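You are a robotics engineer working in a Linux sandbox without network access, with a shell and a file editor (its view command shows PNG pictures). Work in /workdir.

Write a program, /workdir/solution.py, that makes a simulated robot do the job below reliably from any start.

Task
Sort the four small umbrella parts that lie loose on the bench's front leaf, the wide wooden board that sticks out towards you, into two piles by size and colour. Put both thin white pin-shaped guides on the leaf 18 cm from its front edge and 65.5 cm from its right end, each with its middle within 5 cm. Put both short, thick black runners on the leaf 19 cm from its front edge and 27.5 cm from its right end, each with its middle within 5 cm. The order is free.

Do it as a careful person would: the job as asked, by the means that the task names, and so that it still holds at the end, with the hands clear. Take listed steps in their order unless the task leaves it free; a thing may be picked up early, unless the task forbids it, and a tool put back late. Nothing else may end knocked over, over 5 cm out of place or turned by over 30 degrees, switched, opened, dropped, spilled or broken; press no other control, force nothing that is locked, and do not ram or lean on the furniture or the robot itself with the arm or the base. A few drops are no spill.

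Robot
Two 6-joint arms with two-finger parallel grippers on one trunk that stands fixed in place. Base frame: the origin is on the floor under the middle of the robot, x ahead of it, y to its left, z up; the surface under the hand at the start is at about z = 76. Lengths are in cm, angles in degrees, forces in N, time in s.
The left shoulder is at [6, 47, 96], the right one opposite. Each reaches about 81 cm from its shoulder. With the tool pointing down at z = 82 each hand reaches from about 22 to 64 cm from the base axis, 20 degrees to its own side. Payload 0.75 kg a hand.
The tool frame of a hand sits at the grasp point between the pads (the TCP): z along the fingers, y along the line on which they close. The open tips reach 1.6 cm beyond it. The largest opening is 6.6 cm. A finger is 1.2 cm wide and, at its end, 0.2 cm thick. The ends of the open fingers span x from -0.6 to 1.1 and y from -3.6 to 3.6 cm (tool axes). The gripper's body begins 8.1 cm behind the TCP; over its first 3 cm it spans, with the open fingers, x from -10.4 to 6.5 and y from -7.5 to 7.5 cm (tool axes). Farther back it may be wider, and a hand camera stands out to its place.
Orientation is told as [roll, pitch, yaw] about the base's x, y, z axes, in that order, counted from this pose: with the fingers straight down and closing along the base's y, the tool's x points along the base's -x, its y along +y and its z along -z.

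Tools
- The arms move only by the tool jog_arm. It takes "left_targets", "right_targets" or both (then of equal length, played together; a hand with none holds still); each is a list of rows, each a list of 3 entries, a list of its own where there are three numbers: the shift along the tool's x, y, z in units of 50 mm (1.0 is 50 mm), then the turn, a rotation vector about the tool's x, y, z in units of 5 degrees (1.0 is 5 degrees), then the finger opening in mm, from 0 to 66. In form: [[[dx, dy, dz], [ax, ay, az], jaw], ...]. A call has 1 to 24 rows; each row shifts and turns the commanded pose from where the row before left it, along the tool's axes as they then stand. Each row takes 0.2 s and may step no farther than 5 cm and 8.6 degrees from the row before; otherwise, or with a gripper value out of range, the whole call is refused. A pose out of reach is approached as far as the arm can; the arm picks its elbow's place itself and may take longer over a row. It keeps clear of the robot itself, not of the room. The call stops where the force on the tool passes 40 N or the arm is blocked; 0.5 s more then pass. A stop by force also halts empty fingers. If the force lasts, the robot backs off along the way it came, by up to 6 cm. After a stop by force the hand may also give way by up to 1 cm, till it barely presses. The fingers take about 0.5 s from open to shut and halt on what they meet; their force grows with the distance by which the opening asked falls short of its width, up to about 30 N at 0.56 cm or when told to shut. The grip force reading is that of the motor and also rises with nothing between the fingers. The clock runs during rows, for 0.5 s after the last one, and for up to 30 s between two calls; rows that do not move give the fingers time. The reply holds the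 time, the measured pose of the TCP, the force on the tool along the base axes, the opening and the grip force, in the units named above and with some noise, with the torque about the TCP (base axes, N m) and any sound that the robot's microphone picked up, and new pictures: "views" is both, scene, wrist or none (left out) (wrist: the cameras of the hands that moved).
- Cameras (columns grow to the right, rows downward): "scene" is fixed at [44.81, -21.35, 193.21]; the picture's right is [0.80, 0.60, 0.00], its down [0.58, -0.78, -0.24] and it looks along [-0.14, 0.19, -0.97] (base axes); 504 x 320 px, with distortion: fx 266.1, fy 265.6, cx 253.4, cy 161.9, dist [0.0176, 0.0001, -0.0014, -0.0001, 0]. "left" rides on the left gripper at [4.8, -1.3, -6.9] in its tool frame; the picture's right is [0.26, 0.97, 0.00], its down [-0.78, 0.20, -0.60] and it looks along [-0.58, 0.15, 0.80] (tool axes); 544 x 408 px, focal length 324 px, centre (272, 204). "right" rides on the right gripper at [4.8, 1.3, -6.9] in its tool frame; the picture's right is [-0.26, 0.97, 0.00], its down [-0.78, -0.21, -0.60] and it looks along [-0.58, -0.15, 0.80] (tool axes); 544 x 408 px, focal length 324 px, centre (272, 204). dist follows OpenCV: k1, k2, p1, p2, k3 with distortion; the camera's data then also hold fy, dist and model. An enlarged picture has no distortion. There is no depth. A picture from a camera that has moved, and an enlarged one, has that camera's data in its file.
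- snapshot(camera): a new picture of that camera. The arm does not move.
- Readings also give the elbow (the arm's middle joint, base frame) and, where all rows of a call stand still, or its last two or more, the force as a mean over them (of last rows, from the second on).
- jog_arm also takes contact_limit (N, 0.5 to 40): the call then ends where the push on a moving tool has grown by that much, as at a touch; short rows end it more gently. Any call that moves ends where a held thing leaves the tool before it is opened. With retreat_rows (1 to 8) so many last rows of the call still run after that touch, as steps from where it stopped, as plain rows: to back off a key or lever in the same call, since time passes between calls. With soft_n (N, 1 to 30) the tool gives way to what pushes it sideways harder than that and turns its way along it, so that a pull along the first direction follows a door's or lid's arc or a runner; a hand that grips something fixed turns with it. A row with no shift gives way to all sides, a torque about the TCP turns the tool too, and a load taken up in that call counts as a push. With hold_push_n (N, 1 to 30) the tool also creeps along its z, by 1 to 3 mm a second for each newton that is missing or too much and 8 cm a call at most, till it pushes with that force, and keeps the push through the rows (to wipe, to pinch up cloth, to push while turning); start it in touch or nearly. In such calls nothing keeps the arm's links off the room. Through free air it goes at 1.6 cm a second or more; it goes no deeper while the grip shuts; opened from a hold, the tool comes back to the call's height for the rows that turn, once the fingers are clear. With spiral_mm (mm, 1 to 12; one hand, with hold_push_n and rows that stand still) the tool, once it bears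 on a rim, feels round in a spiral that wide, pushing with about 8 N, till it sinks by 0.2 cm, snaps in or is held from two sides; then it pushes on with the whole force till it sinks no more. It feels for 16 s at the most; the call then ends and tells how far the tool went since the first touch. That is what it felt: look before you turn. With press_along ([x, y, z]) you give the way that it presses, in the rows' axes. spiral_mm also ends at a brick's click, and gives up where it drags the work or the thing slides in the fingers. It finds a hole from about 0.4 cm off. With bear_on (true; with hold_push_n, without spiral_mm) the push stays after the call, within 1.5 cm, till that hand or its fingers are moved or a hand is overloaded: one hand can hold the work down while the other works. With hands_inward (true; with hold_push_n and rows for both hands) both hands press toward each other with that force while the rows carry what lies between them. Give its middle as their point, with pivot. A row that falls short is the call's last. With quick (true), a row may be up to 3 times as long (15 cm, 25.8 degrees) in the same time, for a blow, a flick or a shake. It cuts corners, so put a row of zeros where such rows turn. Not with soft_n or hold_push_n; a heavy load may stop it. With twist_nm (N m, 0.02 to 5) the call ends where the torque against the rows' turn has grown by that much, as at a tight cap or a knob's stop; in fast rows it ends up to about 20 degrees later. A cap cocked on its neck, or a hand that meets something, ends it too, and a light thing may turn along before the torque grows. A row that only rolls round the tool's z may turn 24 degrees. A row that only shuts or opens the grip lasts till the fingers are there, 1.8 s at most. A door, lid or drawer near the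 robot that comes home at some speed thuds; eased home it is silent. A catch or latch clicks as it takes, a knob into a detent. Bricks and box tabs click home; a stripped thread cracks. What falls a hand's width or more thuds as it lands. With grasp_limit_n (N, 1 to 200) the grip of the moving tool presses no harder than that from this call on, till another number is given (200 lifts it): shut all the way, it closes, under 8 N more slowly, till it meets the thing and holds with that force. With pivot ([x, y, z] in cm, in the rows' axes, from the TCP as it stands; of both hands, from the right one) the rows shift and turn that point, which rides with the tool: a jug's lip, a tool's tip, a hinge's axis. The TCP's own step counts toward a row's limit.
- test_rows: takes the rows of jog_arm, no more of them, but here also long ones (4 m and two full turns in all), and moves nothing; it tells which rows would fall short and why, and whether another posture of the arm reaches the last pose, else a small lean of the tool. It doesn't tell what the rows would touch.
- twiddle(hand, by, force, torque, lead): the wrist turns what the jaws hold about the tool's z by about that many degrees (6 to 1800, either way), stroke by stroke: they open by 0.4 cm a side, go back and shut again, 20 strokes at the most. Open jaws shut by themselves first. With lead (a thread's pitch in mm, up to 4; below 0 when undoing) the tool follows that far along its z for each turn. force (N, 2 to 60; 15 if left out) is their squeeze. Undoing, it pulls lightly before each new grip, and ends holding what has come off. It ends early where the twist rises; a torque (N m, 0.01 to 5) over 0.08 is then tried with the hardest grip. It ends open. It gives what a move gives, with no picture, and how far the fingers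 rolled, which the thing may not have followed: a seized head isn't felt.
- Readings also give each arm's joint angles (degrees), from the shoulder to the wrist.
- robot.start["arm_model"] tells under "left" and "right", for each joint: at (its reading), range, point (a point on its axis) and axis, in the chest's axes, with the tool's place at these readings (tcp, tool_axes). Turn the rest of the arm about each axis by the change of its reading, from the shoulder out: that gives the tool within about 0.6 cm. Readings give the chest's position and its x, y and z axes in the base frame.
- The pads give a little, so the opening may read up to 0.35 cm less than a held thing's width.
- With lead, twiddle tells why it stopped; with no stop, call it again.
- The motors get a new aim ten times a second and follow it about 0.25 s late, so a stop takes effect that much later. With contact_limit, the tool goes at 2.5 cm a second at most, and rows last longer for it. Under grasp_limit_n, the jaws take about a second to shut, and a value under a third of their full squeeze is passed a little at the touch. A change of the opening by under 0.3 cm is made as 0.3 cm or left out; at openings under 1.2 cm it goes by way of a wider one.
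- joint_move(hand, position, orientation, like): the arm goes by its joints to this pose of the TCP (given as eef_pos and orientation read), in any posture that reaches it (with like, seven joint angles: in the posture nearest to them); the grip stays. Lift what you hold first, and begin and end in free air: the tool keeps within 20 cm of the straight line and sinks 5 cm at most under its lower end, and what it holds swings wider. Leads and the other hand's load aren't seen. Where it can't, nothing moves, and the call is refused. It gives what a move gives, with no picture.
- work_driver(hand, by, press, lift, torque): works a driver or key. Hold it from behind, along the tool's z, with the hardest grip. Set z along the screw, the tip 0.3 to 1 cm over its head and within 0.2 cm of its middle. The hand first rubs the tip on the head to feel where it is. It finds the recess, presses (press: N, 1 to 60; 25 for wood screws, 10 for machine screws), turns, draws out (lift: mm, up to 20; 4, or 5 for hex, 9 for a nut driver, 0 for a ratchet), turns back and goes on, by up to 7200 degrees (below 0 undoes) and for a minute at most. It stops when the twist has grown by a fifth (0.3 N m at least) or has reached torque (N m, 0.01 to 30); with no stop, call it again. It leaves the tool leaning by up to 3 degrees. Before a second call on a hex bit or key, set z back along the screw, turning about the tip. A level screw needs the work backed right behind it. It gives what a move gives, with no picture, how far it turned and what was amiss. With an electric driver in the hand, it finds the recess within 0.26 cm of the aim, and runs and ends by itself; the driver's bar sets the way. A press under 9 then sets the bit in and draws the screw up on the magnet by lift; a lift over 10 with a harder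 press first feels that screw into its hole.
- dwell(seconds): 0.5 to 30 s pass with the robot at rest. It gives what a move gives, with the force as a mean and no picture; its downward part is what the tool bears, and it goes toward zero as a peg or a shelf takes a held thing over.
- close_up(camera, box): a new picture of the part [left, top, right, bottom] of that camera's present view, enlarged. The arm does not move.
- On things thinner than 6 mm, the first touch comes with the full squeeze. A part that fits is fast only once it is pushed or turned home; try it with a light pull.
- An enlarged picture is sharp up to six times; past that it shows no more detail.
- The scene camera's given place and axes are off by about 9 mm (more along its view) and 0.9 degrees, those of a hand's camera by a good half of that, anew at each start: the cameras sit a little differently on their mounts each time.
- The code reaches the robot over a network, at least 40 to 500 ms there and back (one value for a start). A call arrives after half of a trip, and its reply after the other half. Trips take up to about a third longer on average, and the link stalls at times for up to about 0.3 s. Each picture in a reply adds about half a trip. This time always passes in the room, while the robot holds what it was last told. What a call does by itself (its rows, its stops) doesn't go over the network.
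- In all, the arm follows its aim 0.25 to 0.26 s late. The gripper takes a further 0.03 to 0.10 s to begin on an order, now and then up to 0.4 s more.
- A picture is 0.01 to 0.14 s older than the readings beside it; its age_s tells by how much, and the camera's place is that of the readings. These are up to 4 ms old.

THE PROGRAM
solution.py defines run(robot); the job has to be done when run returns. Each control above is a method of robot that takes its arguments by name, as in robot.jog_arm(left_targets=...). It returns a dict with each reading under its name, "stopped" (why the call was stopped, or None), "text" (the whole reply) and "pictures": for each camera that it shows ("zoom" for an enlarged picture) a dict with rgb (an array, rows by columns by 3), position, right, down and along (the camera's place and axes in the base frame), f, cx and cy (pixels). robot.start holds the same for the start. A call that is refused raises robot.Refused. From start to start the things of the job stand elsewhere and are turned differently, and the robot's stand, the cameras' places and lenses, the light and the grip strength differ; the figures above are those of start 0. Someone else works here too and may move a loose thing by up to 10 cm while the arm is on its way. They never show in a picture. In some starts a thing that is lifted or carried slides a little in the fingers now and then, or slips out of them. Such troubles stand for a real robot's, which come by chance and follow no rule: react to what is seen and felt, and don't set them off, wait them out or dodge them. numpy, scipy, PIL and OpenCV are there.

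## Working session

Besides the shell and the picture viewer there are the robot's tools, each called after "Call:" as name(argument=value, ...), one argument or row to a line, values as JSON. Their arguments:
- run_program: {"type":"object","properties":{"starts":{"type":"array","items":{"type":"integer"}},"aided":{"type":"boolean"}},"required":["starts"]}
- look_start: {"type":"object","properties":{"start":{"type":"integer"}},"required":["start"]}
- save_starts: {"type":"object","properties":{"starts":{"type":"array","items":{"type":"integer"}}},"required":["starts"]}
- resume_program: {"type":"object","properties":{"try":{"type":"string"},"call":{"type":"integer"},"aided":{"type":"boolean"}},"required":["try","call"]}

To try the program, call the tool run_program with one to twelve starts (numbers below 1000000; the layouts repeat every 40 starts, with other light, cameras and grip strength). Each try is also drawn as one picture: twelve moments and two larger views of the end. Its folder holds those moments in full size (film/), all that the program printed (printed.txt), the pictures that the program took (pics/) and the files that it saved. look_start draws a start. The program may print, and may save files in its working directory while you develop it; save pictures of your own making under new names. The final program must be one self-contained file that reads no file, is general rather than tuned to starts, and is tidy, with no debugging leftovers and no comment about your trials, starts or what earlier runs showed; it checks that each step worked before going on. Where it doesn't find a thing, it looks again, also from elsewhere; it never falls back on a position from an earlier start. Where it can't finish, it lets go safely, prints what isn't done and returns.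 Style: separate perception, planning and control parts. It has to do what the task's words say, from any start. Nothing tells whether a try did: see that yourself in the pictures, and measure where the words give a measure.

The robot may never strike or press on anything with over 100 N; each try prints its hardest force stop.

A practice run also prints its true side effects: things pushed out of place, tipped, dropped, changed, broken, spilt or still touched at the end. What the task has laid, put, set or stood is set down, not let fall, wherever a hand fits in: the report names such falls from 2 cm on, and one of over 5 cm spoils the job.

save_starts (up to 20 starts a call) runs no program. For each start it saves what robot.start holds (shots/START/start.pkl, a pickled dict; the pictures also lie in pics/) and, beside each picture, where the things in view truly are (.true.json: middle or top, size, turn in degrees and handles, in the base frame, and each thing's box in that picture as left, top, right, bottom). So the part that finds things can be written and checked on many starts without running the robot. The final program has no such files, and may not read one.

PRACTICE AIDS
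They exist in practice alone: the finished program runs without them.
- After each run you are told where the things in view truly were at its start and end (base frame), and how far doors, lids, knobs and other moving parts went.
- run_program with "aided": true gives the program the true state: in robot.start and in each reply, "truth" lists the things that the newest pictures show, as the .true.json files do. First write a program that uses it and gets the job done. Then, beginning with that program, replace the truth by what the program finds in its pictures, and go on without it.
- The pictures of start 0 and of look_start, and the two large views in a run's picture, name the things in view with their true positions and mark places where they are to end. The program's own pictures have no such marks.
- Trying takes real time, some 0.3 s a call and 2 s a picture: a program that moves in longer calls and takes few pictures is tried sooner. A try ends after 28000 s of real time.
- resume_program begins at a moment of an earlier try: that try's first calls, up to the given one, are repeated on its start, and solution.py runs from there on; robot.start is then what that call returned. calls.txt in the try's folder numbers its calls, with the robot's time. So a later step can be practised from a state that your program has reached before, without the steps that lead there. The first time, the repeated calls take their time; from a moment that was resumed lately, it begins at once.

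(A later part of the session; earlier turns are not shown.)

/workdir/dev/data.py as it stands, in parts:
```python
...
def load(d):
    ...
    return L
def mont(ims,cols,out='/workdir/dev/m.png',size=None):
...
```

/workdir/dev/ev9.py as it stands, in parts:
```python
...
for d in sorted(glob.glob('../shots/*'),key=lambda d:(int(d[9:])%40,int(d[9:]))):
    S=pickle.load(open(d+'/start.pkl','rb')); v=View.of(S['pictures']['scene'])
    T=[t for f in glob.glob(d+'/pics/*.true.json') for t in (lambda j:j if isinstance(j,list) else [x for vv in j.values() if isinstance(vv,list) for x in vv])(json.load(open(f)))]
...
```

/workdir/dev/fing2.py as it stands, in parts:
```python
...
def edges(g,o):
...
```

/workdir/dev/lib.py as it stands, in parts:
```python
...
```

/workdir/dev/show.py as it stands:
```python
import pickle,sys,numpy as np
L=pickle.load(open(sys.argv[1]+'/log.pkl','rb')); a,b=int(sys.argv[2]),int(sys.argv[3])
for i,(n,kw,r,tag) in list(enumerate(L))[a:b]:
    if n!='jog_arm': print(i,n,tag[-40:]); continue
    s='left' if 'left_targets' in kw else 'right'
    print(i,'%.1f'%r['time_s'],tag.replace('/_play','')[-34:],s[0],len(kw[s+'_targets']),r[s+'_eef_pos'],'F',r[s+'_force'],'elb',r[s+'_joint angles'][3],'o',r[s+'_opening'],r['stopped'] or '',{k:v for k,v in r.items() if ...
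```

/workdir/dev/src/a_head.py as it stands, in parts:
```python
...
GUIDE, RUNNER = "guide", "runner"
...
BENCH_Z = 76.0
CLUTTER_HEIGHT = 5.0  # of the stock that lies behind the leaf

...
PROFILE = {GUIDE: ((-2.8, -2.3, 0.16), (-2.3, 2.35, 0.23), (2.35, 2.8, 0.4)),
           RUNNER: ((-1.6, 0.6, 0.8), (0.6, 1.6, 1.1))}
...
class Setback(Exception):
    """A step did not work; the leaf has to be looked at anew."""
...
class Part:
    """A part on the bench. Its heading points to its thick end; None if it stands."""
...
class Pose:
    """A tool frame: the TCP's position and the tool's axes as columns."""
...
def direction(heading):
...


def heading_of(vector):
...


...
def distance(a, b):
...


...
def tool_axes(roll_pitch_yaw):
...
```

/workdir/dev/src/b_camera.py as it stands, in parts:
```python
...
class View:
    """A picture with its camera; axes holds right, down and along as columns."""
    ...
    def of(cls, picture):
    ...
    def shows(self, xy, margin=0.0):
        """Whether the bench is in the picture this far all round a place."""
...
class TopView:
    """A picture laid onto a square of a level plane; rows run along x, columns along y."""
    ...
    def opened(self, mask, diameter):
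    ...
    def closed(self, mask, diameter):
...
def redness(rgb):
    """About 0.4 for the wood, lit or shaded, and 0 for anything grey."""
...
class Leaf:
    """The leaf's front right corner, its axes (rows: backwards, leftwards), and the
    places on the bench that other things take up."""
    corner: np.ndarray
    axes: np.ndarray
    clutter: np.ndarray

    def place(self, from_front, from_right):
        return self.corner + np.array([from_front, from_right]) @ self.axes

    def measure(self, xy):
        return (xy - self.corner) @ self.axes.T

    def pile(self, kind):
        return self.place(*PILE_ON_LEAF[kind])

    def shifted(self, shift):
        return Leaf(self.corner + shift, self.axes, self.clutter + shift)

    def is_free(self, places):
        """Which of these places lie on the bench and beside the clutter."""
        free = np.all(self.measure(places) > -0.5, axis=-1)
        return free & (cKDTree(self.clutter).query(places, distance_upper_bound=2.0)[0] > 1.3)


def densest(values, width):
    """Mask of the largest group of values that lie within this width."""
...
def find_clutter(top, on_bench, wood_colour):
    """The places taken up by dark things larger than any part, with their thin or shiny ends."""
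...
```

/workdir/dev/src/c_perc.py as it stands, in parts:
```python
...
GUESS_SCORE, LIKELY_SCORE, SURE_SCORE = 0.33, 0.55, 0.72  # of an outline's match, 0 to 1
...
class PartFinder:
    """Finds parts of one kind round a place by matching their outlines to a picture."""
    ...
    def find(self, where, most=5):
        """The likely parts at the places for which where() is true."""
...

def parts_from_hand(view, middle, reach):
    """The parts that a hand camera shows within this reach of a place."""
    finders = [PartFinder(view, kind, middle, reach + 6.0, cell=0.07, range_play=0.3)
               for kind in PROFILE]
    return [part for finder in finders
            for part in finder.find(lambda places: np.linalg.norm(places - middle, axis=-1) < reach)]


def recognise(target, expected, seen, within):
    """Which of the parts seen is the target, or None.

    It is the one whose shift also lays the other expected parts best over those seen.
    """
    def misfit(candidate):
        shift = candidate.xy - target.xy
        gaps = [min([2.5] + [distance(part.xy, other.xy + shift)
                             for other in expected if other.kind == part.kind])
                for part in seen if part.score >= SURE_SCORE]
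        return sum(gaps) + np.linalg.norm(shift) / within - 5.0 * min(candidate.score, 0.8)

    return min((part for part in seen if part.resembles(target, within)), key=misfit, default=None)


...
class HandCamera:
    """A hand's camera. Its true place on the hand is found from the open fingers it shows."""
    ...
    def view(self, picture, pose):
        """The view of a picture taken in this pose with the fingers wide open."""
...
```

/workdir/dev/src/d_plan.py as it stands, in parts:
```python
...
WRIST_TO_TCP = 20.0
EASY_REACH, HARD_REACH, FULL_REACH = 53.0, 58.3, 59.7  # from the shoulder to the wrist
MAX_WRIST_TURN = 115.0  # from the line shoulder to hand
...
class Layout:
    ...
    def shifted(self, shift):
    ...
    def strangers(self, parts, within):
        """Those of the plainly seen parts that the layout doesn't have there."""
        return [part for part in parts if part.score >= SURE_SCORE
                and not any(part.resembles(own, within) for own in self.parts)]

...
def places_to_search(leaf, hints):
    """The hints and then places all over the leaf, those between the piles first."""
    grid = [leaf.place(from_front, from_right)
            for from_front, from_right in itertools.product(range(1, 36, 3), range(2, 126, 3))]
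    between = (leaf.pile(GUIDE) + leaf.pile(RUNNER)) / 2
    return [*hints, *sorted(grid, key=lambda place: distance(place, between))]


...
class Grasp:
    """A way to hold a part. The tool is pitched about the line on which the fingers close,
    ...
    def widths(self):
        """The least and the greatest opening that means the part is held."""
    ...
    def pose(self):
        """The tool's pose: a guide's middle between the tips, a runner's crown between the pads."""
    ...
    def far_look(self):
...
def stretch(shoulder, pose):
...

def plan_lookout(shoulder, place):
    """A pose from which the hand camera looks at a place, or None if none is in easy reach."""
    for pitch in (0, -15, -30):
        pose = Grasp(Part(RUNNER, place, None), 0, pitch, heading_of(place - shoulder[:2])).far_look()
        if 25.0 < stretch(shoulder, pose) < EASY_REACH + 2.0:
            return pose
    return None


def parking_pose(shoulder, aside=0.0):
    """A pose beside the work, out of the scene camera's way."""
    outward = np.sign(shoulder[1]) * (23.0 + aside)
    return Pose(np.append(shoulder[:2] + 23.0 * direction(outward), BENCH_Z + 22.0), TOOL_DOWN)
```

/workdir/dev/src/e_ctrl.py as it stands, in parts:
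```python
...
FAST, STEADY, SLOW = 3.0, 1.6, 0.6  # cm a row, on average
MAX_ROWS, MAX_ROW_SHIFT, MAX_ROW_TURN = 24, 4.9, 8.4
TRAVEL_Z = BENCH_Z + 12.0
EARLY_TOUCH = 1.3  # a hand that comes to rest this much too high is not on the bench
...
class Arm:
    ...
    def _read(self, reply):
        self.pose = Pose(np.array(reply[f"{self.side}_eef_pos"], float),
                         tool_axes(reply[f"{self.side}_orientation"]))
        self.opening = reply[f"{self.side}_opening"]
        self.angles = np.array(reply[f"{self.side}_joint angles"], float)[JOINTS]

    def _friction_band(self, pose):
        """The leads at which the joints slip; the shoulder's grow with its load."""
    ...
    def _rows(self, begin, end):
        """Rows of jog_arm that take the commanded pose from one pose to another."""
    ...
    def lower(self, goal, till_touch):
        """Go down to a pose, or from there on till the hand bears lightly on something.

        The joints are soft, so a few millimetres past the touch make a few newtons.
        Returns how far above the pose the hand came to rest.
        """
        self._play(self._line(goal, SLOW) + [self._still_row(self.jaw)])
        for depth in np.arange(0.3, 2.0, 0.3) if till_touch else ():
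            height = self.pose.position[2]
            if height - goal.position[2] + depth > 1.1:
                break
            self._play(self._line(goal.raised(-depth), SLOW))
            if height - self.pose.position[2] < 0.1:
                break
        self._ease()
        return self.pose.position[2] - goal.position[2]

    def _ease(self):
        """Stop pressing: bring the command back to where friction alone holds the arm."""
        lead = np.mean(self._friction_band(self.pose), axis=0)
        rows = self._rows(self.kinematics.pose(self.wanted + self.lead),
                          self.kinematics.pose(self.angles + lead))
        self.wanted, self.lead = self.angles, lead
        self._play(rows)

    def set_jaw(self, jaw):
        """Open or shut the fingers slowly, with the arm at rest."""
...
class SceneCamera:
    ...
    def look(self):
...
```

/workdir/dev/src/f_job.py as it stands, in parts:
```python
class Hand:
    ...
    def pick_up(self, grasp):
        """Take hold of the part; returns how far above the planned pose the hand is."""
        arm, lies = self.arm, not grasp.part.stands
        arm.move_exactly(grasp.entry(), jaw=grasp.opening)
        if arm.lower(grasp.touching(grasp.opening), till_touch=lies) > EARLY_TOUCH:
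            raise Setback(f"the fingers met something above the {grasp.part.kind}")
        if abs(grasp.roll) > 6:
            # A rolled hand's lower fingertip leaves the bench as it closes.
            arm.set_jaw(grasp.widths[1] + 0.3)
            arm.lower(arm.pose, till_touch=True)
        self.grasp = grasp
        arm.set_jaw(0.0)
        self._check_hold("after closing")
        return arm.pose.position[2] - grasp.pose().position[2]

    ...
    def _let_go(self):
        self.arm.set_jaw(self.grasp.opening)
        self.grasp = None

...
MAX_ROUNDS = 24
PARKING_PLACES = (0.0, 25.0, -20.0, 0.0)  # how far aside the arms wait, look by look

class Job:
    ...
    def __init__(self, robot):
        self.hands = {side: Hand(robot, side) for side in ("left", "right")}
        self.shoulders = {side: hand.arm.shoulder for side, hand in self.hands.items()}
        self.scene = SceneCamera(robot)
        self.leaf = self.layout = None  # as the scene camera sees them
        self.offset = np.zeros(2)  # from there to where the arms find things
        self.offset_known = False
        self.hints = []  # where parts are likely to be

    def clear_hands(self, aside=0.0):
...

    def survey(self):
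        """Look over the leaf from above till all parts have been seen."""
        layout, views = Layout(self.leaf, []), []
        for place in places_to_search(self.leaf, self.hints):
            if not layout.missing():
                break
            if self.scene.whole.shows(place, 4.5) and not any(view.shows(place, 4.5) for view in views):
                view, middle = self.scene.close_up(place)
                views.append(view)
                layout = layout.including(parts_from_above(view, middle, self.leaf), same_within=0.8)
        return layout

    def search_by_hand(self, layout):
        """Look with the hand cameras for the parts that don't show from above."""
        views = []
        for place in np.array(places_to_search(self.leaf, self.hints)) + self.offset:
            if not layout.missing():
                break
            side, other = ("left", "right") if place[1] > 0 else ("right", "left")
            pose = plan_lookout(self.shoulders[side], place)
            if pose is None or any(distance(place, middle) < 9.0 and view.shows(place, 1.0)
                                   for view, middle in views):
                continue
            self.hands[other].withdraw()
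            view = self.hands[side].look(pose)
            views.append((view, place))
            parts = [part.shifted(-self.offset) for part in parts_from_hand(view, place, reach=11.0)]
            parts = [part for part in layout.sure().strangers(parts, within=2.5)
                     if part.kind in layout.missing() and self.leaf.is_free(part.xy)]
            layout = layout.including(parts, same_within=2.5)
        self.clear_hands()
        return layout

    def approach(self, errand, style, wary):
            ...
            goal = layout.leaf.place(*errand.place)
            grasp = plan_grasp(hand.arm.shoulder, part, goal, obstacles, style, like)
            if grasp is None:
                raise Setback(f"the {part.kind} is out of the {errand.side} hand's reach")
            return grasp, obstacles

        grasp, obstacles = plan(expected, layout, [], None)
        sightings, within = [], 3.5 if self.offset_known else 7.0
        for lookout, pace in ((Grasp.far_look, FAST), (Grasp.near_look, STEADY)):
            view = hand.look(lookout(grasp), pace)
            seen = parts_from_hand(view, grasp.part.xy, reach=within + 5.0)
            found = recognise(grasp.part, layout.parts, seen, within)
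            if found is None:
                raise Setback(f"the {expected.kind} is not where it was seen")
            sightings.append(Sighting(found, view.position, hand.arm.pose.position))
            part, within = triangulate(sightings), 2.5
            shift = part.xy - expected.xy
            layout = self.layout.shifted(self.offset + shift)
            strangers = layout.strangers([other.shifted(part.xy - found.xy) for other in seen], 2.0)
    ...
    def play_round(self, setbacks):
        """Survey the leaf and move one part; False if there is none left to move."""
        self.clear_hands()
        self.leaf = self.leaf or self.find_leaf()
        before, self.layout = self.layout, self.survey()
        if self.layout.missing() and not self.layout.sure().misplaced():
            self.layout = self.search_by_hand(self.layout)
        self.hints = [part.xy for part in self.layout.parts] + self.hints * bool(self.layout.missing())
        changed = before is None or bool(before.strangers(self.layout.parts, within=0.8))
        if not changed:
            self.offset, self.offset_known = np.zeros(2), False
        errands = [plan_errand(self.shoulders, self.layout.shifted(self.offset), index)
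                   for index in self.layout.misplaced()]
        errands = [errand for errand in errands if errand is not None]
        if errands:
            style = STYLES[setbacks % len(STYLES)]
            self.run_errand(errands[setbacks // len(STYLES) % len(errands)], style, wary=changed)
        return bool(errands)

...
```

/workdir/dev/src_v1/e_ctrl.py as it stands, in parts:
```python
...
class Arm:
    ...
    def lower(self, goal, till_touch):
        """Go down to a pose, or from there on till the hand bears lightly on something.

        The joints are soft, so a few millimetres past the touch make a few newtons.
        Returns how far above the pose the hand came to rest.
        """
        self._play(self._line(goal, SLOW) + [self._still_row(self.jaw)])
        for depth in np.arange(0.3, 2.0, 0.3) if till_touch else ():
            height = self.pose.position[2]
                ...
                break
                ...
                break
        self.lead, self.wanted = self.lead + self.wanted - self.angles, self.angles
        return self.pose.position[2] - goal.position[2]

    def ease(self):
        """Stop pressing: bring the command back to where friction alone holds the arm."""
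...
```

```bash
cd /workdir/dev && cat > t.py <<'E'
from lib import *
L=load('../runs/011_start59'); ims=[cv2.resize(L[3][2]['pictures']['scene']['rgb'],(544,408))]
L=load('../runs/011_start14')
k=[i for i,l in enumerate(L) if l[2]['stopped']][0]
for i in range(k,k+16):
    for c,p in L[i][2]['pictures'].items():
        im=cv2.resize(p['rgb'],(544,408)); cv2.putText(im,str(i),(5,25),0,.8,(0,255,0)); ims.append(im)
print(k); mont(ims[:9],3,size=(480,360))
E
python t.py; python show.py ../runs/011_start14 38 62
```

```text
53
38 88.6 rand/set_down/_let_go/_set/set_jaw r 5 [39.14, -15.56, 78.94] F [-5.4, -6.4, -3.4] elb 94.6 o 3.96  
39 91.0 work/play_round/run_errand/move r 8 [38.79, -15.31, 82.17] F [0.0, -1.7, -9.3] elb 94.1 o 3.96  
40 92.9 ay_round/clear_hands/withdraw/move r 6 [37.55, -16.59, 87.88] F [0.4, -0.5, -9.5] elb 95.0 o 3.96  
41 96.7 ay_round/clear_hands/withdraw/move r 16 [27.32, -55.8, 97.75] F [-8.1, 6.6, -6.6] elb 128.1 o 6.55  
42 close_up work/play_round/survey/close_up
43 close_up work/play_round/survey/close_up
44 106.1 ound/run_errand/approach/look/move l 22 [38.66, 7.21, 88.94] F [-14.8, 19.7, -2.0] elb 68.2 o 6.59  
45 110.3 ound/run_errand/approach/look/move l 9 [41.01, 5.6, 82.47] F [-4.6, 7.4, 4.5] elb 66.7 o 6.59  
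46 113.0 nd/_pick/pick_up/move_exactly/move l 3 [41.86, 6.55, 81.7] F [-16.5, 18.0, 1.0] elb 66.3 o 2.38  
47 114.2 nd/_pick/pick_up/move_exactly/move l 3 [42.2, 6.25, 82.12] F [-7.9, 9.8, -3.0] elb 65.5 o 2.38  
48 116.8 und/run_errand/_pick/pick_up/lower l 10 [42.47, 6.36, 77.73] F [4.9, -7.2, 10.0] elb 66.0 o 2.3  
49 117.9 und/run_errand/_pick/pick_up/lower l 2 [42.48, 6.34, 77.71] F [6.2, -8.5, 14.6] elb 66.0 o 2.27  
50 118.7 n_errand/_pick/pick_up/lower/_ease l 1 [42.48, 6.39, 77.75] F [-11.1, 13.1, -0.1] elb 66.1 o 2.34  
51 120.8 _errand/_pick/pick_up/_set/set_jaw l 5 [42.66, 6.24, 77.97] F [4.1, -6.8, 3.1] elb 65.6 o 0.36  
52 122.2 k/play_round/run_errand/carry/move l 4 [42.66, 6.28, 80.08] F [-2.6, 1.3, -9.2] elb 64.1 o 0.36  
53 124.9 run_errand/carry/move_exactly/move l 15 [41.31, 14.77, 80.34] F [2.1, -1.9, 0.5] elb 90.6 o 0.0 stopped in row 8 (left hand): the held thing left the tool; the commanded pose is now the measured one 
54 127.0 ay_round/clear_hands/withdraw/move l 7 [40.13, 15.52, 88.48] F [-1.3, 0.5, -9.9] elb 91.0 o 0.0  
55 131.0 ay_round/clear_hands/withdraw/move l 17 [27.16, 55.95, 98.01] F [-4.9, -3.0, -7.4] elb 127.8 o 6.59  
56 close_up work/play_round/survey/close_up
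57 close_up work/play_round/survey/close_up
58 139.8 ound/run_errand/approach/look/move l 19 [39.28, 15.02, 89.51] F [-14.7, 15.2, -2.4] elb 85.7 o 6.59  
59 146.1 ay_round/clear_hands/withdraw/move l 17 [27.17, 56.02, 97.81] F [-9.4, -5.0, -7.7] elb 128.1 o 6.59  
60 close_up work/play_round/survey/close_up
61 close_up work/play_round/survey/close_up
```

View /workdir/dev/m.png

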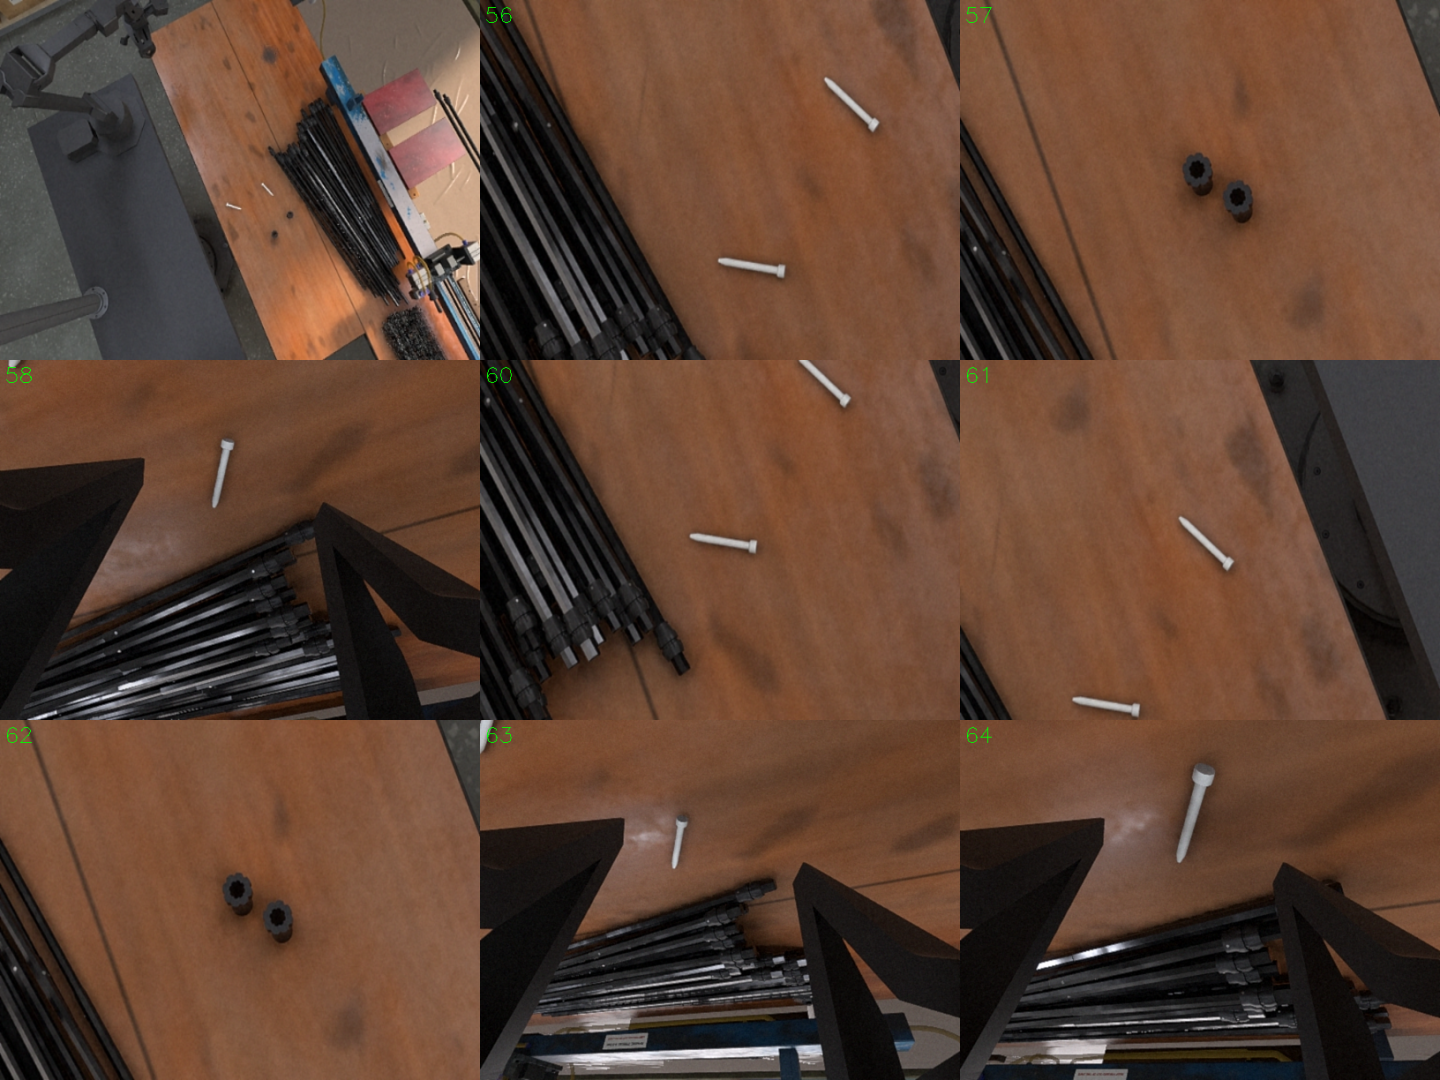

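```bash
cd /workdir/dev && cat > rise.py <<'E'
import pickle,sys,numpy as np
for d in sys.argv[1:]:
    L=[l for l in pickle.load(open(d+'/log.pkl','rb')) if l[0]=='jog_arm']; out=[]
    for i,(n,kw,r,tag) in enumerate(L):
        s='left' if 'left_targets' in kw else 'right'
        if 'set_jaw' in tag and kw[s+'_targets'][-1][2]==0:
            z=[L[j][2][s+'_eef_pos'][2] for j in(i-2,i-1,i)]
            out.append('%s %+.2f %+.2f F%2.0f/%2.0f w%.2f'%(s[0],z[1]-z[0],z[2]-z[1],L[i-1][2][s+'_force'][2],r[s+'_force'][2],r[s+'_opening']))
    print(d[8:].ljust(12),' | '.join(out[1:]))
E
python rise.py ../runs/006_* ../runs/007_start1* ../runs/008* ../runs/011*; python show.py ../runs/011_start14 44 52 >/dev/null; python - <<'E'
import pickle
L=pickle.load(open('/workdir/runs/011_start14/log.pkl','rb'))
for i in range(47,53): print(L[i][2]['left_joint angles'],L[i][2]['left_orientation'],L[i][2]['left_finger_force'],L[i][2]['left_moment'])
print(L[53][2]['text'][:300])
E
```

```text
006_start10  r -3.07 +0.00 F 4/ 4 w1.99 | l +0.00 -0.04 F12/14 w0.38 | l +0.00 +0.01 F13/12 w0.38
006_start15  r -2.91 -0.03 F 4/ 4 w1.99 | l -0.01 -0.01 F10/10 w0.38 | l -0.01 +0.04 F14/10 w0.38
006_start4   r -3.24 -0.19 F 6/ 6 w1.97 | l +0.01 -0.12 F12/ 8 w0.38 | l -0.01 +0.00 F12/10 w0.38
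007_start1   r -2.90 -0.14 F 5/ 8 w1.95 | l -0.01 +0.01 F13/10 w0.38 | l +0.01 -0.01 F13/16 w0.38
007_start12  r -2.87 -0.18 F 5/ 5 w1.98 | l +0.00 -0.03 F14/11 w0.38 | l +0.00 -0.01 F 8/ 8 w0.38
007_start13  r -2.56 -0.04 F 4/ 3 w1.96 | l +0.00 -0.08 F10/11 w0.36 | l +0.00 -0.05 F12/ 9 w0.36
007_start17  r -2.97 -0.22 F 5/ 4 w2.00 | l -0.03 -0.24 F 8/ 7 w0.36 | l +0.01 -0.02 F11/14 w0.36
007_start18  r -2.95 -0.12 F 5/ 5 w1.98 | l +0.00 -0.01 F 8/12 w0.38 | l -0.01 -0.01 F 8/12 w0.38
008_start10  r +0.01 +0.02 F-3/-2 w1.96 | l -0.01 -0.02 F 1/ 1 w0.38 | l +0.00 +0.00 F 1/ 0 w0.38
008_start18  r +0.00 +0.00 F-4/ 0 w1.98 | l -0.01 +0.01 F-2/ 1 w0.38 | l -0.01 -0.01 F-1/-1 w0.38
008_start7   r +0.05 -0.02 F-2/-0 w2.02 | l +0.00 +0.00 F-1/ 0 w0.38 | l +0.00 +0.03 F 2/ 0 w0.48
011_start0   r +0.00 +0.00 F-1/ 0 w1.97 | l -0.02 -0.04 F 2/-0 w0.37 | l -0.02 +0.01 F-0/ 0 w0.37
011_start14  r +0.20 -0.01 F 1/ 0 w1.98 | l +0.04 +0.22 F-0/ 3 w0.36 | l +0.02 +0.04 F 4/ 1 w0.36 | l +0.02 +0.00 F 4/ 0 w0.36
011_start16  r +0.04 +0.01 F-0/ 1 w1.98 | l -0.01 -0.01 F 1/ 0 w0.36 | l -0.01 +0.05 F-2/ 0 w0.36
011_start58  r -0.02 +0.02 F-3/-0 w1.98 | l +0.02 -0.04 F-2/ 0 w0.38 | l -0.01 +0.01 F 2/-0 w0.38
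011_start59  
011_start91  r -0.05 -0.07 F-1/ 1 w1.97 | l +0.06 +0.01 F-2/ 1 w0.38 | l -0.01 +0.00 F 1/-1 w0.38
[49.6, 45.5, 0.0, 65.5, -3.7, 66.4, 54.8] [-0.1, -4.3, 3.9] 0.1 [-0.01, 0.07, 0.05]
[49.1, 49.9, 0.0, 66.0, -3.2, 61.7, 54.9] [-0.2, -3.7, 4.4] 0.0 [0.31, 0.35, -0.01]
[49.1, 49.9, 0.0, 66.0, -3.1, 61.6, 54.7] [-0.3, -3.7, 4.3] 0.0 [0.36, 0.47, -0.06]
[49.0, 49.9, 0.0, 66.1, -2.9, 61.8, 54.4] [-0.3, -3.5, 4.1] 0.0 [-0.07, -0.18, 0.0]
[48.9, 49.9, 0.0, 65.6, -2.8, 61.9, 54.2] [-0.6, -3.7, 4.1] 33.3 [0.43, 0.21, -0.01]
[48.8, 48.4, 0.0, 64.1, -2.4, 65.7, 53.9] [-0.2, -3.0, 4.1] 33.3 [-0.24, -0.33, 0.0]
time_s: 124.9
left_eef_pos: [41.31, 14.77, 80.34]
left_orientation: [-0.5, -4.0, -30.5]
left_force: [2.1, -1.9, 0.5]
left_moment: [0.27, 0.27, -0.02]
left_opening: 0.0
left_finger_force: 24.0
left_joint angles: [42.5, 34.3, 0.0, 90.6, -0.4, 51.1, 12.2]
left_elbow: [22.1, 32.28, 117.39]
right_eef_pos
```

```bash
cd /workdir/dev && cat > t.py <<'E'
from lib import *
L=load('../runs/011_start14')
def P(r,s): return Pose(np.array(r[s+'_eef_pos']),tool_axes(r[s+'_orientation']))
cam=HandCamera(L[0][2]['pictures']['left'],P(L[0][2],'left')); v=cam.view(L[58][2]['pictures']['left'],P(L[58][2],'left'))
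print(parts_from_hand(v,np.array([42.6,13]),8.5))
E
python t.py; sed -n '/^def densest/,$p' src/b_camera.py
```

```text
[Part(kind='guide', xy=array([42.92, 12.63]), heading=np.float64(148.76112222525103), score=0.9104528427124023), Part(kind='runner', xy=array([49.89, 16.83]), heading=np.float64(110.69412987226085), score=0.7388153076171875)]
def densest(values, width):
    """Mask of the largest group of values that lie within this width."""
    ordered = np.sort(values)
    counts = np.searchsorted(ordered, ordered + width) - np.arange(len(ordered))
    low = ordered[np.argmax(counts)]
    return (values >= low) & (values <= low + width)


def find_leaf(view):
    """The leaf in a whole scene picture, or None if its edges don't show well enough."""
    top = TopView(view, middle=(60.0, 0.0), reach=90.0, cell=0.25)
    red = redness(top.rgb) * top.shown
    if np.count_nonzero(red > 0.2) * top.cell ** 2 < 1000:
        return None
    wood_red = np.median(red[red > 0.2])
    labels, _ = ndimage.label(top.closed(top.opened(red > 0.55 * wood_red, 1.0), 1.0))
    wood = labels == 1 + np.argmax(np.bincount(labels.ravel())[1:])
    inside = ndimage.binary_erosion(top.shown, iterations=4)

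    columns = np.flatnonzero(wood.any(axis=0))
    cells = wood.argmax(axis=0)[columns], columns
    front = top.places[cells][inside[cells]]
    if len(front) * top.cell < 40:
        return None
    groups = [densest(front @ direction(angle), 0.8) for angle in np.arange(-30, 30, 0.25)]
    front = front[max(groups, key=np.count_nonzero)]
    slope = np.polyfit(front[:, 1], front[:, 0], 1)[0]
    turn = -np.degrees(np.arctan(slope))
    axes = np.array([direction(turn), direction(turn + 90)])
    front_at = np.median(front @ axes[0])

    rows = np.flatnonzero(wood.any(axis=1))
    cells = rows, wood.argmax(axis=1)[rows]
    end = top.places[cells][inside[cells]] @ axes.T
    end = end[(end[:, 0] > front_at + 1.5) & (end[:, 0] < front_at + 25), 1]
    if len(front) * top.cell < 40 or len(end) * top.cell < 8:
        return None
    end = end[densest(end, 0.8)]
    if len(end) * top.cell < 8:
        return None
    corner = np.array([front_at, end.mean()]) @ axes - top.cell / 2

    on_bench = np.all((top.places - corner) @ axes.T > [3.0, 1.5], axis=-1) & top.shown
    return Leaf(corner, axes, find_clutter(top, on_bench, np.median(top.rgb[wood], axis=0)))


def find_clutter(top, on_bench, wood_colour):
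    """The places taken up by dark things larger than any part, with their thin or shiny ends."""
    grey = redness(top.rgb) / redness(wood_colour)
    dark = (grey < 0.55) & (top.rgb[..., 0] < 0.6 * wood_colour[0])
    labels, _ = ndimage.label(top.opened(top.closed(dark & on_bench, 0.5), 0.5))
    large = (np.bincount(labels.ravel()) * top.cell ** 2 > 25)[labels] & (labels > 0)
    ground_tint = top.levelled(tint(top.rgb), cv2.MORPH_CLOSE, 10.0)
    not_wood = tint(top.rgb) < 0.55 * np.maximum(ground_tint, 0.85 * tint(wood_colour))
    whole = ndimage.binary_dilation(large, iterations=int(10 / top.cell),
                                    mask=top.closed((not_wood | large) & on_bench, 0.5))
    clutter = ndimage.binary_fill_holes(top.closed(whole, 2.0))
    return top.places[::2, ::2][clutter[::2, ::2]]
```

```bash
cd /workdir/dev && python - <<'E'
p='/workdir/dev/src/b_camera.py'; s=open(p).read()
a=s.index('def find_leaf(view)'); b=s.index('def find_clutter')
s=s[:a]+'''class Wood:
    """The largest stretch of wood in a top view, and its edges."""

    def __init__(self, top):
        self.top = top
        red = redness(top.rgb) * top.shown
        reddish = red > 0.55 * np.median(np.append(red[red > 0.2], 0.4))
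        labels, _ = ndimage.label(top.closed(top.opened(reddish, 1.0), 1.0))
        self.mask = labels == 1 + np.argmax(np.bincount(labels.ravel(), minlength=2)[1:])

    def _rim(self, axis):
        """Where the wood begins along x (axis 0) or y (axis 1), with something darker before it."""
        top, gap = self.top, int(round(1.0 / self.top.cell))
        red = top.rgb[..., 0]
        first = self.mask & (np.cumsum(self.mask, axis) == 1)
        darker_before = np.roll(red, gap, axis) < np.roll(red, -gap, axis)
        inside = ndimage.binary_erosion(top.shown, iterations=gap)
        return top.places[first & darker_before & inside] - top.cell / 2

    def front_edge(self):
        """A point on the front edge and the leaf's axes, or None if too little of it shows."""
        rim = self._rim(0)
        groups = [densest(rim @ direction(angle), 0.8) for angle in np.arange(-30, 30, 0.25)]
        edge = rim[max(groups, key=np.count_nonzero)]
        if len(edge) * self.top.cell < 40.0:
            return None
        turn = -np.degrees(np.arctan(np.polyfit(edge[:, 1], edge[:, 0], 1)[0]))
        return edge.mean(axis=0), np.array([direction(turn), direction(turn + 90)])

    def right_end(self, leaf):
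        """A point on the leaf's right end, or None if too little of it shows."""
        rim = self._rim(1)
        rim = rim[leaf.spans(rim)]
        edge = rim[densest(leaf.measure(rim)[:, 1], 0.8)]
        return edge.mean(axis=0) if len(edge) * self.top.cell >= 4.0 else None


def find_leaf(view):
    """The leaf in a whole scene picture, or None if its front edge doesn't show."""
    top = TopView(view, middle=(60.0, 0.0), reach=90.0, cell=0.25)
    wood = Wood(top)
    front = wood.front_edge()
    if front is None:
        return None
    leaf = Leaf(*front)
    end = wood.right_end(leaf)
    if end is None:
        shown = top.places[wood.mask & leaf.spans(top.places)]
        leaf = replace(leaf.ending_at(shown[np.argmin(shown[:, 1])]), end_shows=False)
    else:
        leaf = leaf.ending_at(end)
    on_bench = np.all(leaf.measure(top.places) > [3.0, 1.5], axis=-1) & top.shown
    return replace(leaf, clutter=find_clutter(top, on_bench, np.median(top.rgb[wood.mask], axis=0)))


'''+s[b:]
s=s.replace('''    ordered = np.sort(values)
''','''    ordered = np.sort(np.append(values, np.inf))
''')
s=s.replace('''    clutter: np.ndarray

    def place''','''    clutter: Optional[np.ndarray] = None
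    end_shows: bool = True  # if not, the corner is only where the picture ends

    def place''')
s=s.replace('''        return Leaf(self.corner + shift, self.axes, self.clutter + shift)
''','''        return replace(self, corner=self.corner + shift, clutter=self.clutter + shift)

    def ending_at(self, xy):
        return replace(self, corner=self.place(0.0, self.measure(xy)[1]))

    def spans(self, places):
        """Which of these places lie between the leaf's front and back."""
        from_front = self.measure(places)[..., 0]
        return (from_front > 1.5) & (from_front < LEAF_DEPTH - 3.0)
''')
open(p,'w').write(s)

p='/workdir/dev/src/a_head.py'; s=open(p).read()
s=s.replace("CLUTTER_HEIGHT =","LEAF_DEPTH, LEAF_LENGTH = 31, 125  # roughly; they only bound the searches\nCLUTTER_HEIGHT =")
open(p,'w').write(s)

p='/workdir/dev/src/c_perc.py'; s=open(p).read()
a=s.index('def parts_from_hand'); b=s.index('def recognise')
s=s[:a]+'''def parts_from_hand(view, middle, reach, leaf):
    """The parts that a hand camera shows within this reach of a place."""
    def where(places):
        return (np.linalg.norm(places - middle, axis=-1) < reach) & leaf.is_free(places, overhang=5.0)

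    finders = [PartFinder(view, kind, middle, reach + 6.0, cell=0.07, range_play=0.3)
               for kind in PROFILE]
    return [part for finder in finders for part in finder.find(where)]


'''+s[b:]
open(p,'w').write(s)
p='/workdir/dev/src/b_camera.py'; s=open(p).read()
s=s.replace("def is_free(self, places):","def is_free(self, places, overhang=1.0):").replace("self.measure(places) > -0.5","self.measure(places) > -overhang")
open(p,'w').write(s)

p='/workdir/dev/src/d_plan.py'; s=open(p).read()
s=s.replace('''    grid = [leaf.place(from_front, from_right)
            for from_front, from_right in itertools.product(range(1, 36, 3), range(2, 126, 3))]''','''    grid = [leaf.place(from_front, from_right) for from_front in range(1, LEAF_DEPTH + 5, 3)
            for from_right in range(1, LEAF_LENGTH, 3)]''')
a=s.index('def plan_lookout'); b=s.index('def parking_pose')
s=s[:a]+'''def plan_lookout(shoulder, place):
    """A stance whose far and near looks show a place, or None if none is in easy reach."""
    for pitch in (0, -15, -30):
        stance = Grasp(Part(GUIDE, place, 0.0), 0, pitch, heading_of(place - shoulder[:2]))
        if LEAST_REACH < stretch(shoulder, stance.far_look()) < EASY_REACH + 2.0:
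            return stance
    return None


'''+s[b:]
s=s.replace("EASY_REACH, HARD_REACH, FULL_REACH = 53.0, 58.3, 59.7  # from the shoulder to the wrist","LEAST_REACH, EASY_REACH, HARD_REACH, FULL_REACH = 22.0, 53.0, 58.3, 59.7  # shoulder to wrist")
open(p,'w').write(s)

p='/workdir/dev/src/e_ctrl.py'; s=open(p).read()
s=s.replace('''        self._ease()
        return self.pose''','''        self.lead, self.wanted = self.lead + self.wanted - self.angles, self.angles
        return self.pose''')
a=s.index('    def _ease'); b=s.index('        rows = self._rows(self.kinematics.pose(self.wanted + self.lead),')
s=s[:a]+'''    def ease(self, force):
        """Slacken the command till the force reading, friction included, is about this low."""
        if self.force <= force:
            return
        slack = np.mean(self._friction_band(self.pose), axis=0)
        lead = slack + force / self.force * (self.lead - slack)
'''+s[b:]
s=s.replace('''        self.angles = np.array(reply[''','''        self.force = float(np.linalg.norm(reply[f"{self.side}_force"]))
        self.angles = np.array(reply[''')
open(p,'w').write(s)

p='/workdir/dev/src/f_job.py'; s=open(p).read()
s=s.replace('''            arm.set_jaw(grasp.widths[1] + 0.3)
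''','''            arm.ease(CLOSING_FORCE)
            arm.set_jaw(grasp.widths[1] + 0.3)
''')
s=s.replace('''        self.grasp = grasp
        arm.set_jaw(0.0)''','''        arm.ease(CLOSING_FORCE)
        self.grasp = grasp
        arm.set_jaw(0.0)''')
s=s.replace('''        self.arm.set_jaw(self.grasp.opening)
''','''        self.arm.ease(OPENING_FORCE)
        self.arm.set_jaw(self.grasp.opening)
''')
s=s.replace('''        self.leaf = self.layout = None  # as the scene camera sees them
''','''        self.scene_leaf = self.layout = None  # as the scene camera sees them
''')
s=s.replace('''        self.hints = []  # where parts are likely to be
''','''        self.end_by_hand = None  # a point on the leaf's right end, if only a hand can see it
        self.hints = []  # where parts are likely to be

    @property
    def leaf(self):
        if self.end_by_hand is None:
            return self.scene_leaf
        return self.scene_leaf.ending_at(self.end_by_hand - self.offset)
''')
a=s.index('    def find_leaf'); b=s.index('    def survey')
s=s[:a]+'''    def measure_leaf(self):
        for aside in PARKING_PLACES:
            self.clear_hands(aside)
            leaf = find_leaf(self.scene.look())
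            if leaf is not None and leaf.end_shows:
                break
        if leaf is None:
            raise Setback("the leaf's front edge was not found")
        self.end_by_hand = None if leaf.end_shows else self.seek_right_end(leaf)
        self.scene_leaf = leaf

    def seek_right_end(self, leaf):
        """Follow the leaf with the right hand's camera from where the scene picture ends."""
        hand = self.hands["right"]
        for beyond in range(0, 41, 8):
            place = leaf.place(LEAF_DEPTH / 2, -beyond)
            for lookout, pace in LOOKS:
                stance = None if place is None else plan_lookout(hand.arm.shoulder, place)
                if stance is None:
                    break
                view = hand.look(lookout(stance), pace)
                place = Wood(TopView(view, place, reach=14.0, cell=0.1)).right_end(leaf)
                if place is not None and lookout is Grasp.near_look:
                    return place
        raise Setback("the leaf's right end was not found")

'''+s[b:]
s=s.replace('''            pose = plan_lookout(self.shoulders[side], place)
            if pose is None or any(distance(place, middle) < 9.0 and view.shows(place, 1.0)
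                                   for view, middle in views):''','''            stance = plan_lookout(self.shoulders[side], place)
            if stance is None or any(distance(place, middle) < 9.0 and view.shows(place, 1.0)
                                     for view, middle in views):''').replace("view = self.hands[side].look(pose)","view = self.hands[side].look(stance.far_look())")
s=s.replace("parts_from_hand(view, place, reach=11.0)","parts_from_hand(view, place, 11.0, self.leaf.shifted(self.offset))")
s=s.replace("parts_from_hand(view, grasp.part.xy, reach=within + 5.0)","parts_from_hand(view, grasp.part.xy, within + 5.0, layout.leaf)")
s=s.replace("in ((Grasp.far_look, FAST), (Grasp.near_look, STEADY)):","in LOOKS:")
s=s.replace("PARKING_PLACES = (0.0, 25.0, -20.0, 0.0)  # how far aside the arms wait, look by look","PARKING_PLACES = (0.0, 25.0)  # how far aside the arms wait, look by look\nLOOKS = ((Grasp.far_look, FAST), (Grasp.near_look, STEADY))")
s=s.replace('''        self.clear_hands()
        self.leaf = self.leaf or self.find_leaf()
''','''        if self.leaf is None:
            self.measure_leaf()
        self.clear_hands()
''')
s=s.replace('''            self.offset, self.offset_known = np.zeros(2), False
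''','''            self.offset, self.offset_known = np.clip(self.offset, -2.5, 2.5), False
''')
open(p,'w').write(s)
p='/workdir/dev/src/e_ctrl.py'; s=open(p).read()
s=s.replace("TRAVEL_Z =","CLOSING_FORCE, OPENING_FORCE = 18.0, 5.0  # readings at which the fingers may move, in N\nTRAVEL_Z =")
open(p,'w').write(s)
p='/workdir/dev/src/d_plan.py'; s=open(p).read()
s=s.replace('''        return [part for part in parts if part.score >= SURE_SCORE
''','''        return [part for part in parts if part.score >= SURE_SCORE and self.leaf.is_free(part.xy)
''')
open(p,'w').write(s)
E
cat > ev10.py <<'E'
from lib import *
import json
for d in sorted(glob.glob('../runs/0*/log.pkl')):
    L=pickle.load(open(d,'rb'))
    try: r=[l for l in L if l[0]=='snapshot' and 'scene' in l[2]['pictures']][0][2]
    except Exception: continue
    p=r['pictures']['scene']
    if np.ndim(p['rgb'])==3: continue
    v=View.of({**p,'rgb':cv2.imdecode(p['rgb'],1)}); leaf=find_leaf(v); w=Wood(TopView(v,(60,0),90,.25))
    m=leaf.measure(w._rim(0)); m2=leaf.measure(w._rim(1))
    print(d[17:-8],leaf.corner.round(1),'%.1f'%heading_of(leaf.axes[0]),leaf.end_shows,(abs(m[:,0])<.4).sum()//4,(abs(m2[:,1])<.4).sum()//4,end=' | ')
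E
python ev10.py
```

```text
10 [ 31.9 -45.5] 1.0 True 91 34 | 15 [ 22.4 -42.6] -0.2 True 68 27 | 4 [ 24.3 -48.8] -0.2 True 109 31 | 1 [ 19.6 -43. ] -0.8 True 111 33 | 12 [ 27.8 -52.5] 0.4 True 106 33 | 13 [ 22.1 -43. ] 0.5 True 98 33 | 17 [ 25.4 -49.9] 0.3 True 112 33 | 18 [ 28.1 -43.7] -0.2 True 98 30 | 2 [ 27.  -44.6] 0.2 True 115 34 | 3 [ 21.3 -45.8] -0.2 True 114 30 | 5 [ 29.5 -44.6] -0.7 True 107 34 | 6 [ 27.1 -50.5] -0.4 True 93 31 | 7 [ 25.1 -49.1] -0.2 True 76 36 | 8 [ 19.5 -43.4] -0.0 True 105 34 | 9 [ 27.1 -50. ] 0.4 True 87 35 | 10 [ 31.9 -45.5] 1.0 True 90 34 | 18 [ 28.1 -43.7] -0.2 True 92 30 | 7 [ 25.1 -49.1] -0.2 True 75 36 | 0 [ 27.7 -50. ] 0.2 True 102 30 | 14 [ 19.3 -42.6] -0.4 True 90 33 | 16 [ 24.7 -50.2] -1.0 True 123 31 | 58 [ 24.5 -44.4] -0.0 True 108 28 | 59 [ 28.1 -52. ] 0.2 True 91 17 | 91 [ 21.9 -44.9] 1.1 True 111 31 | 
```

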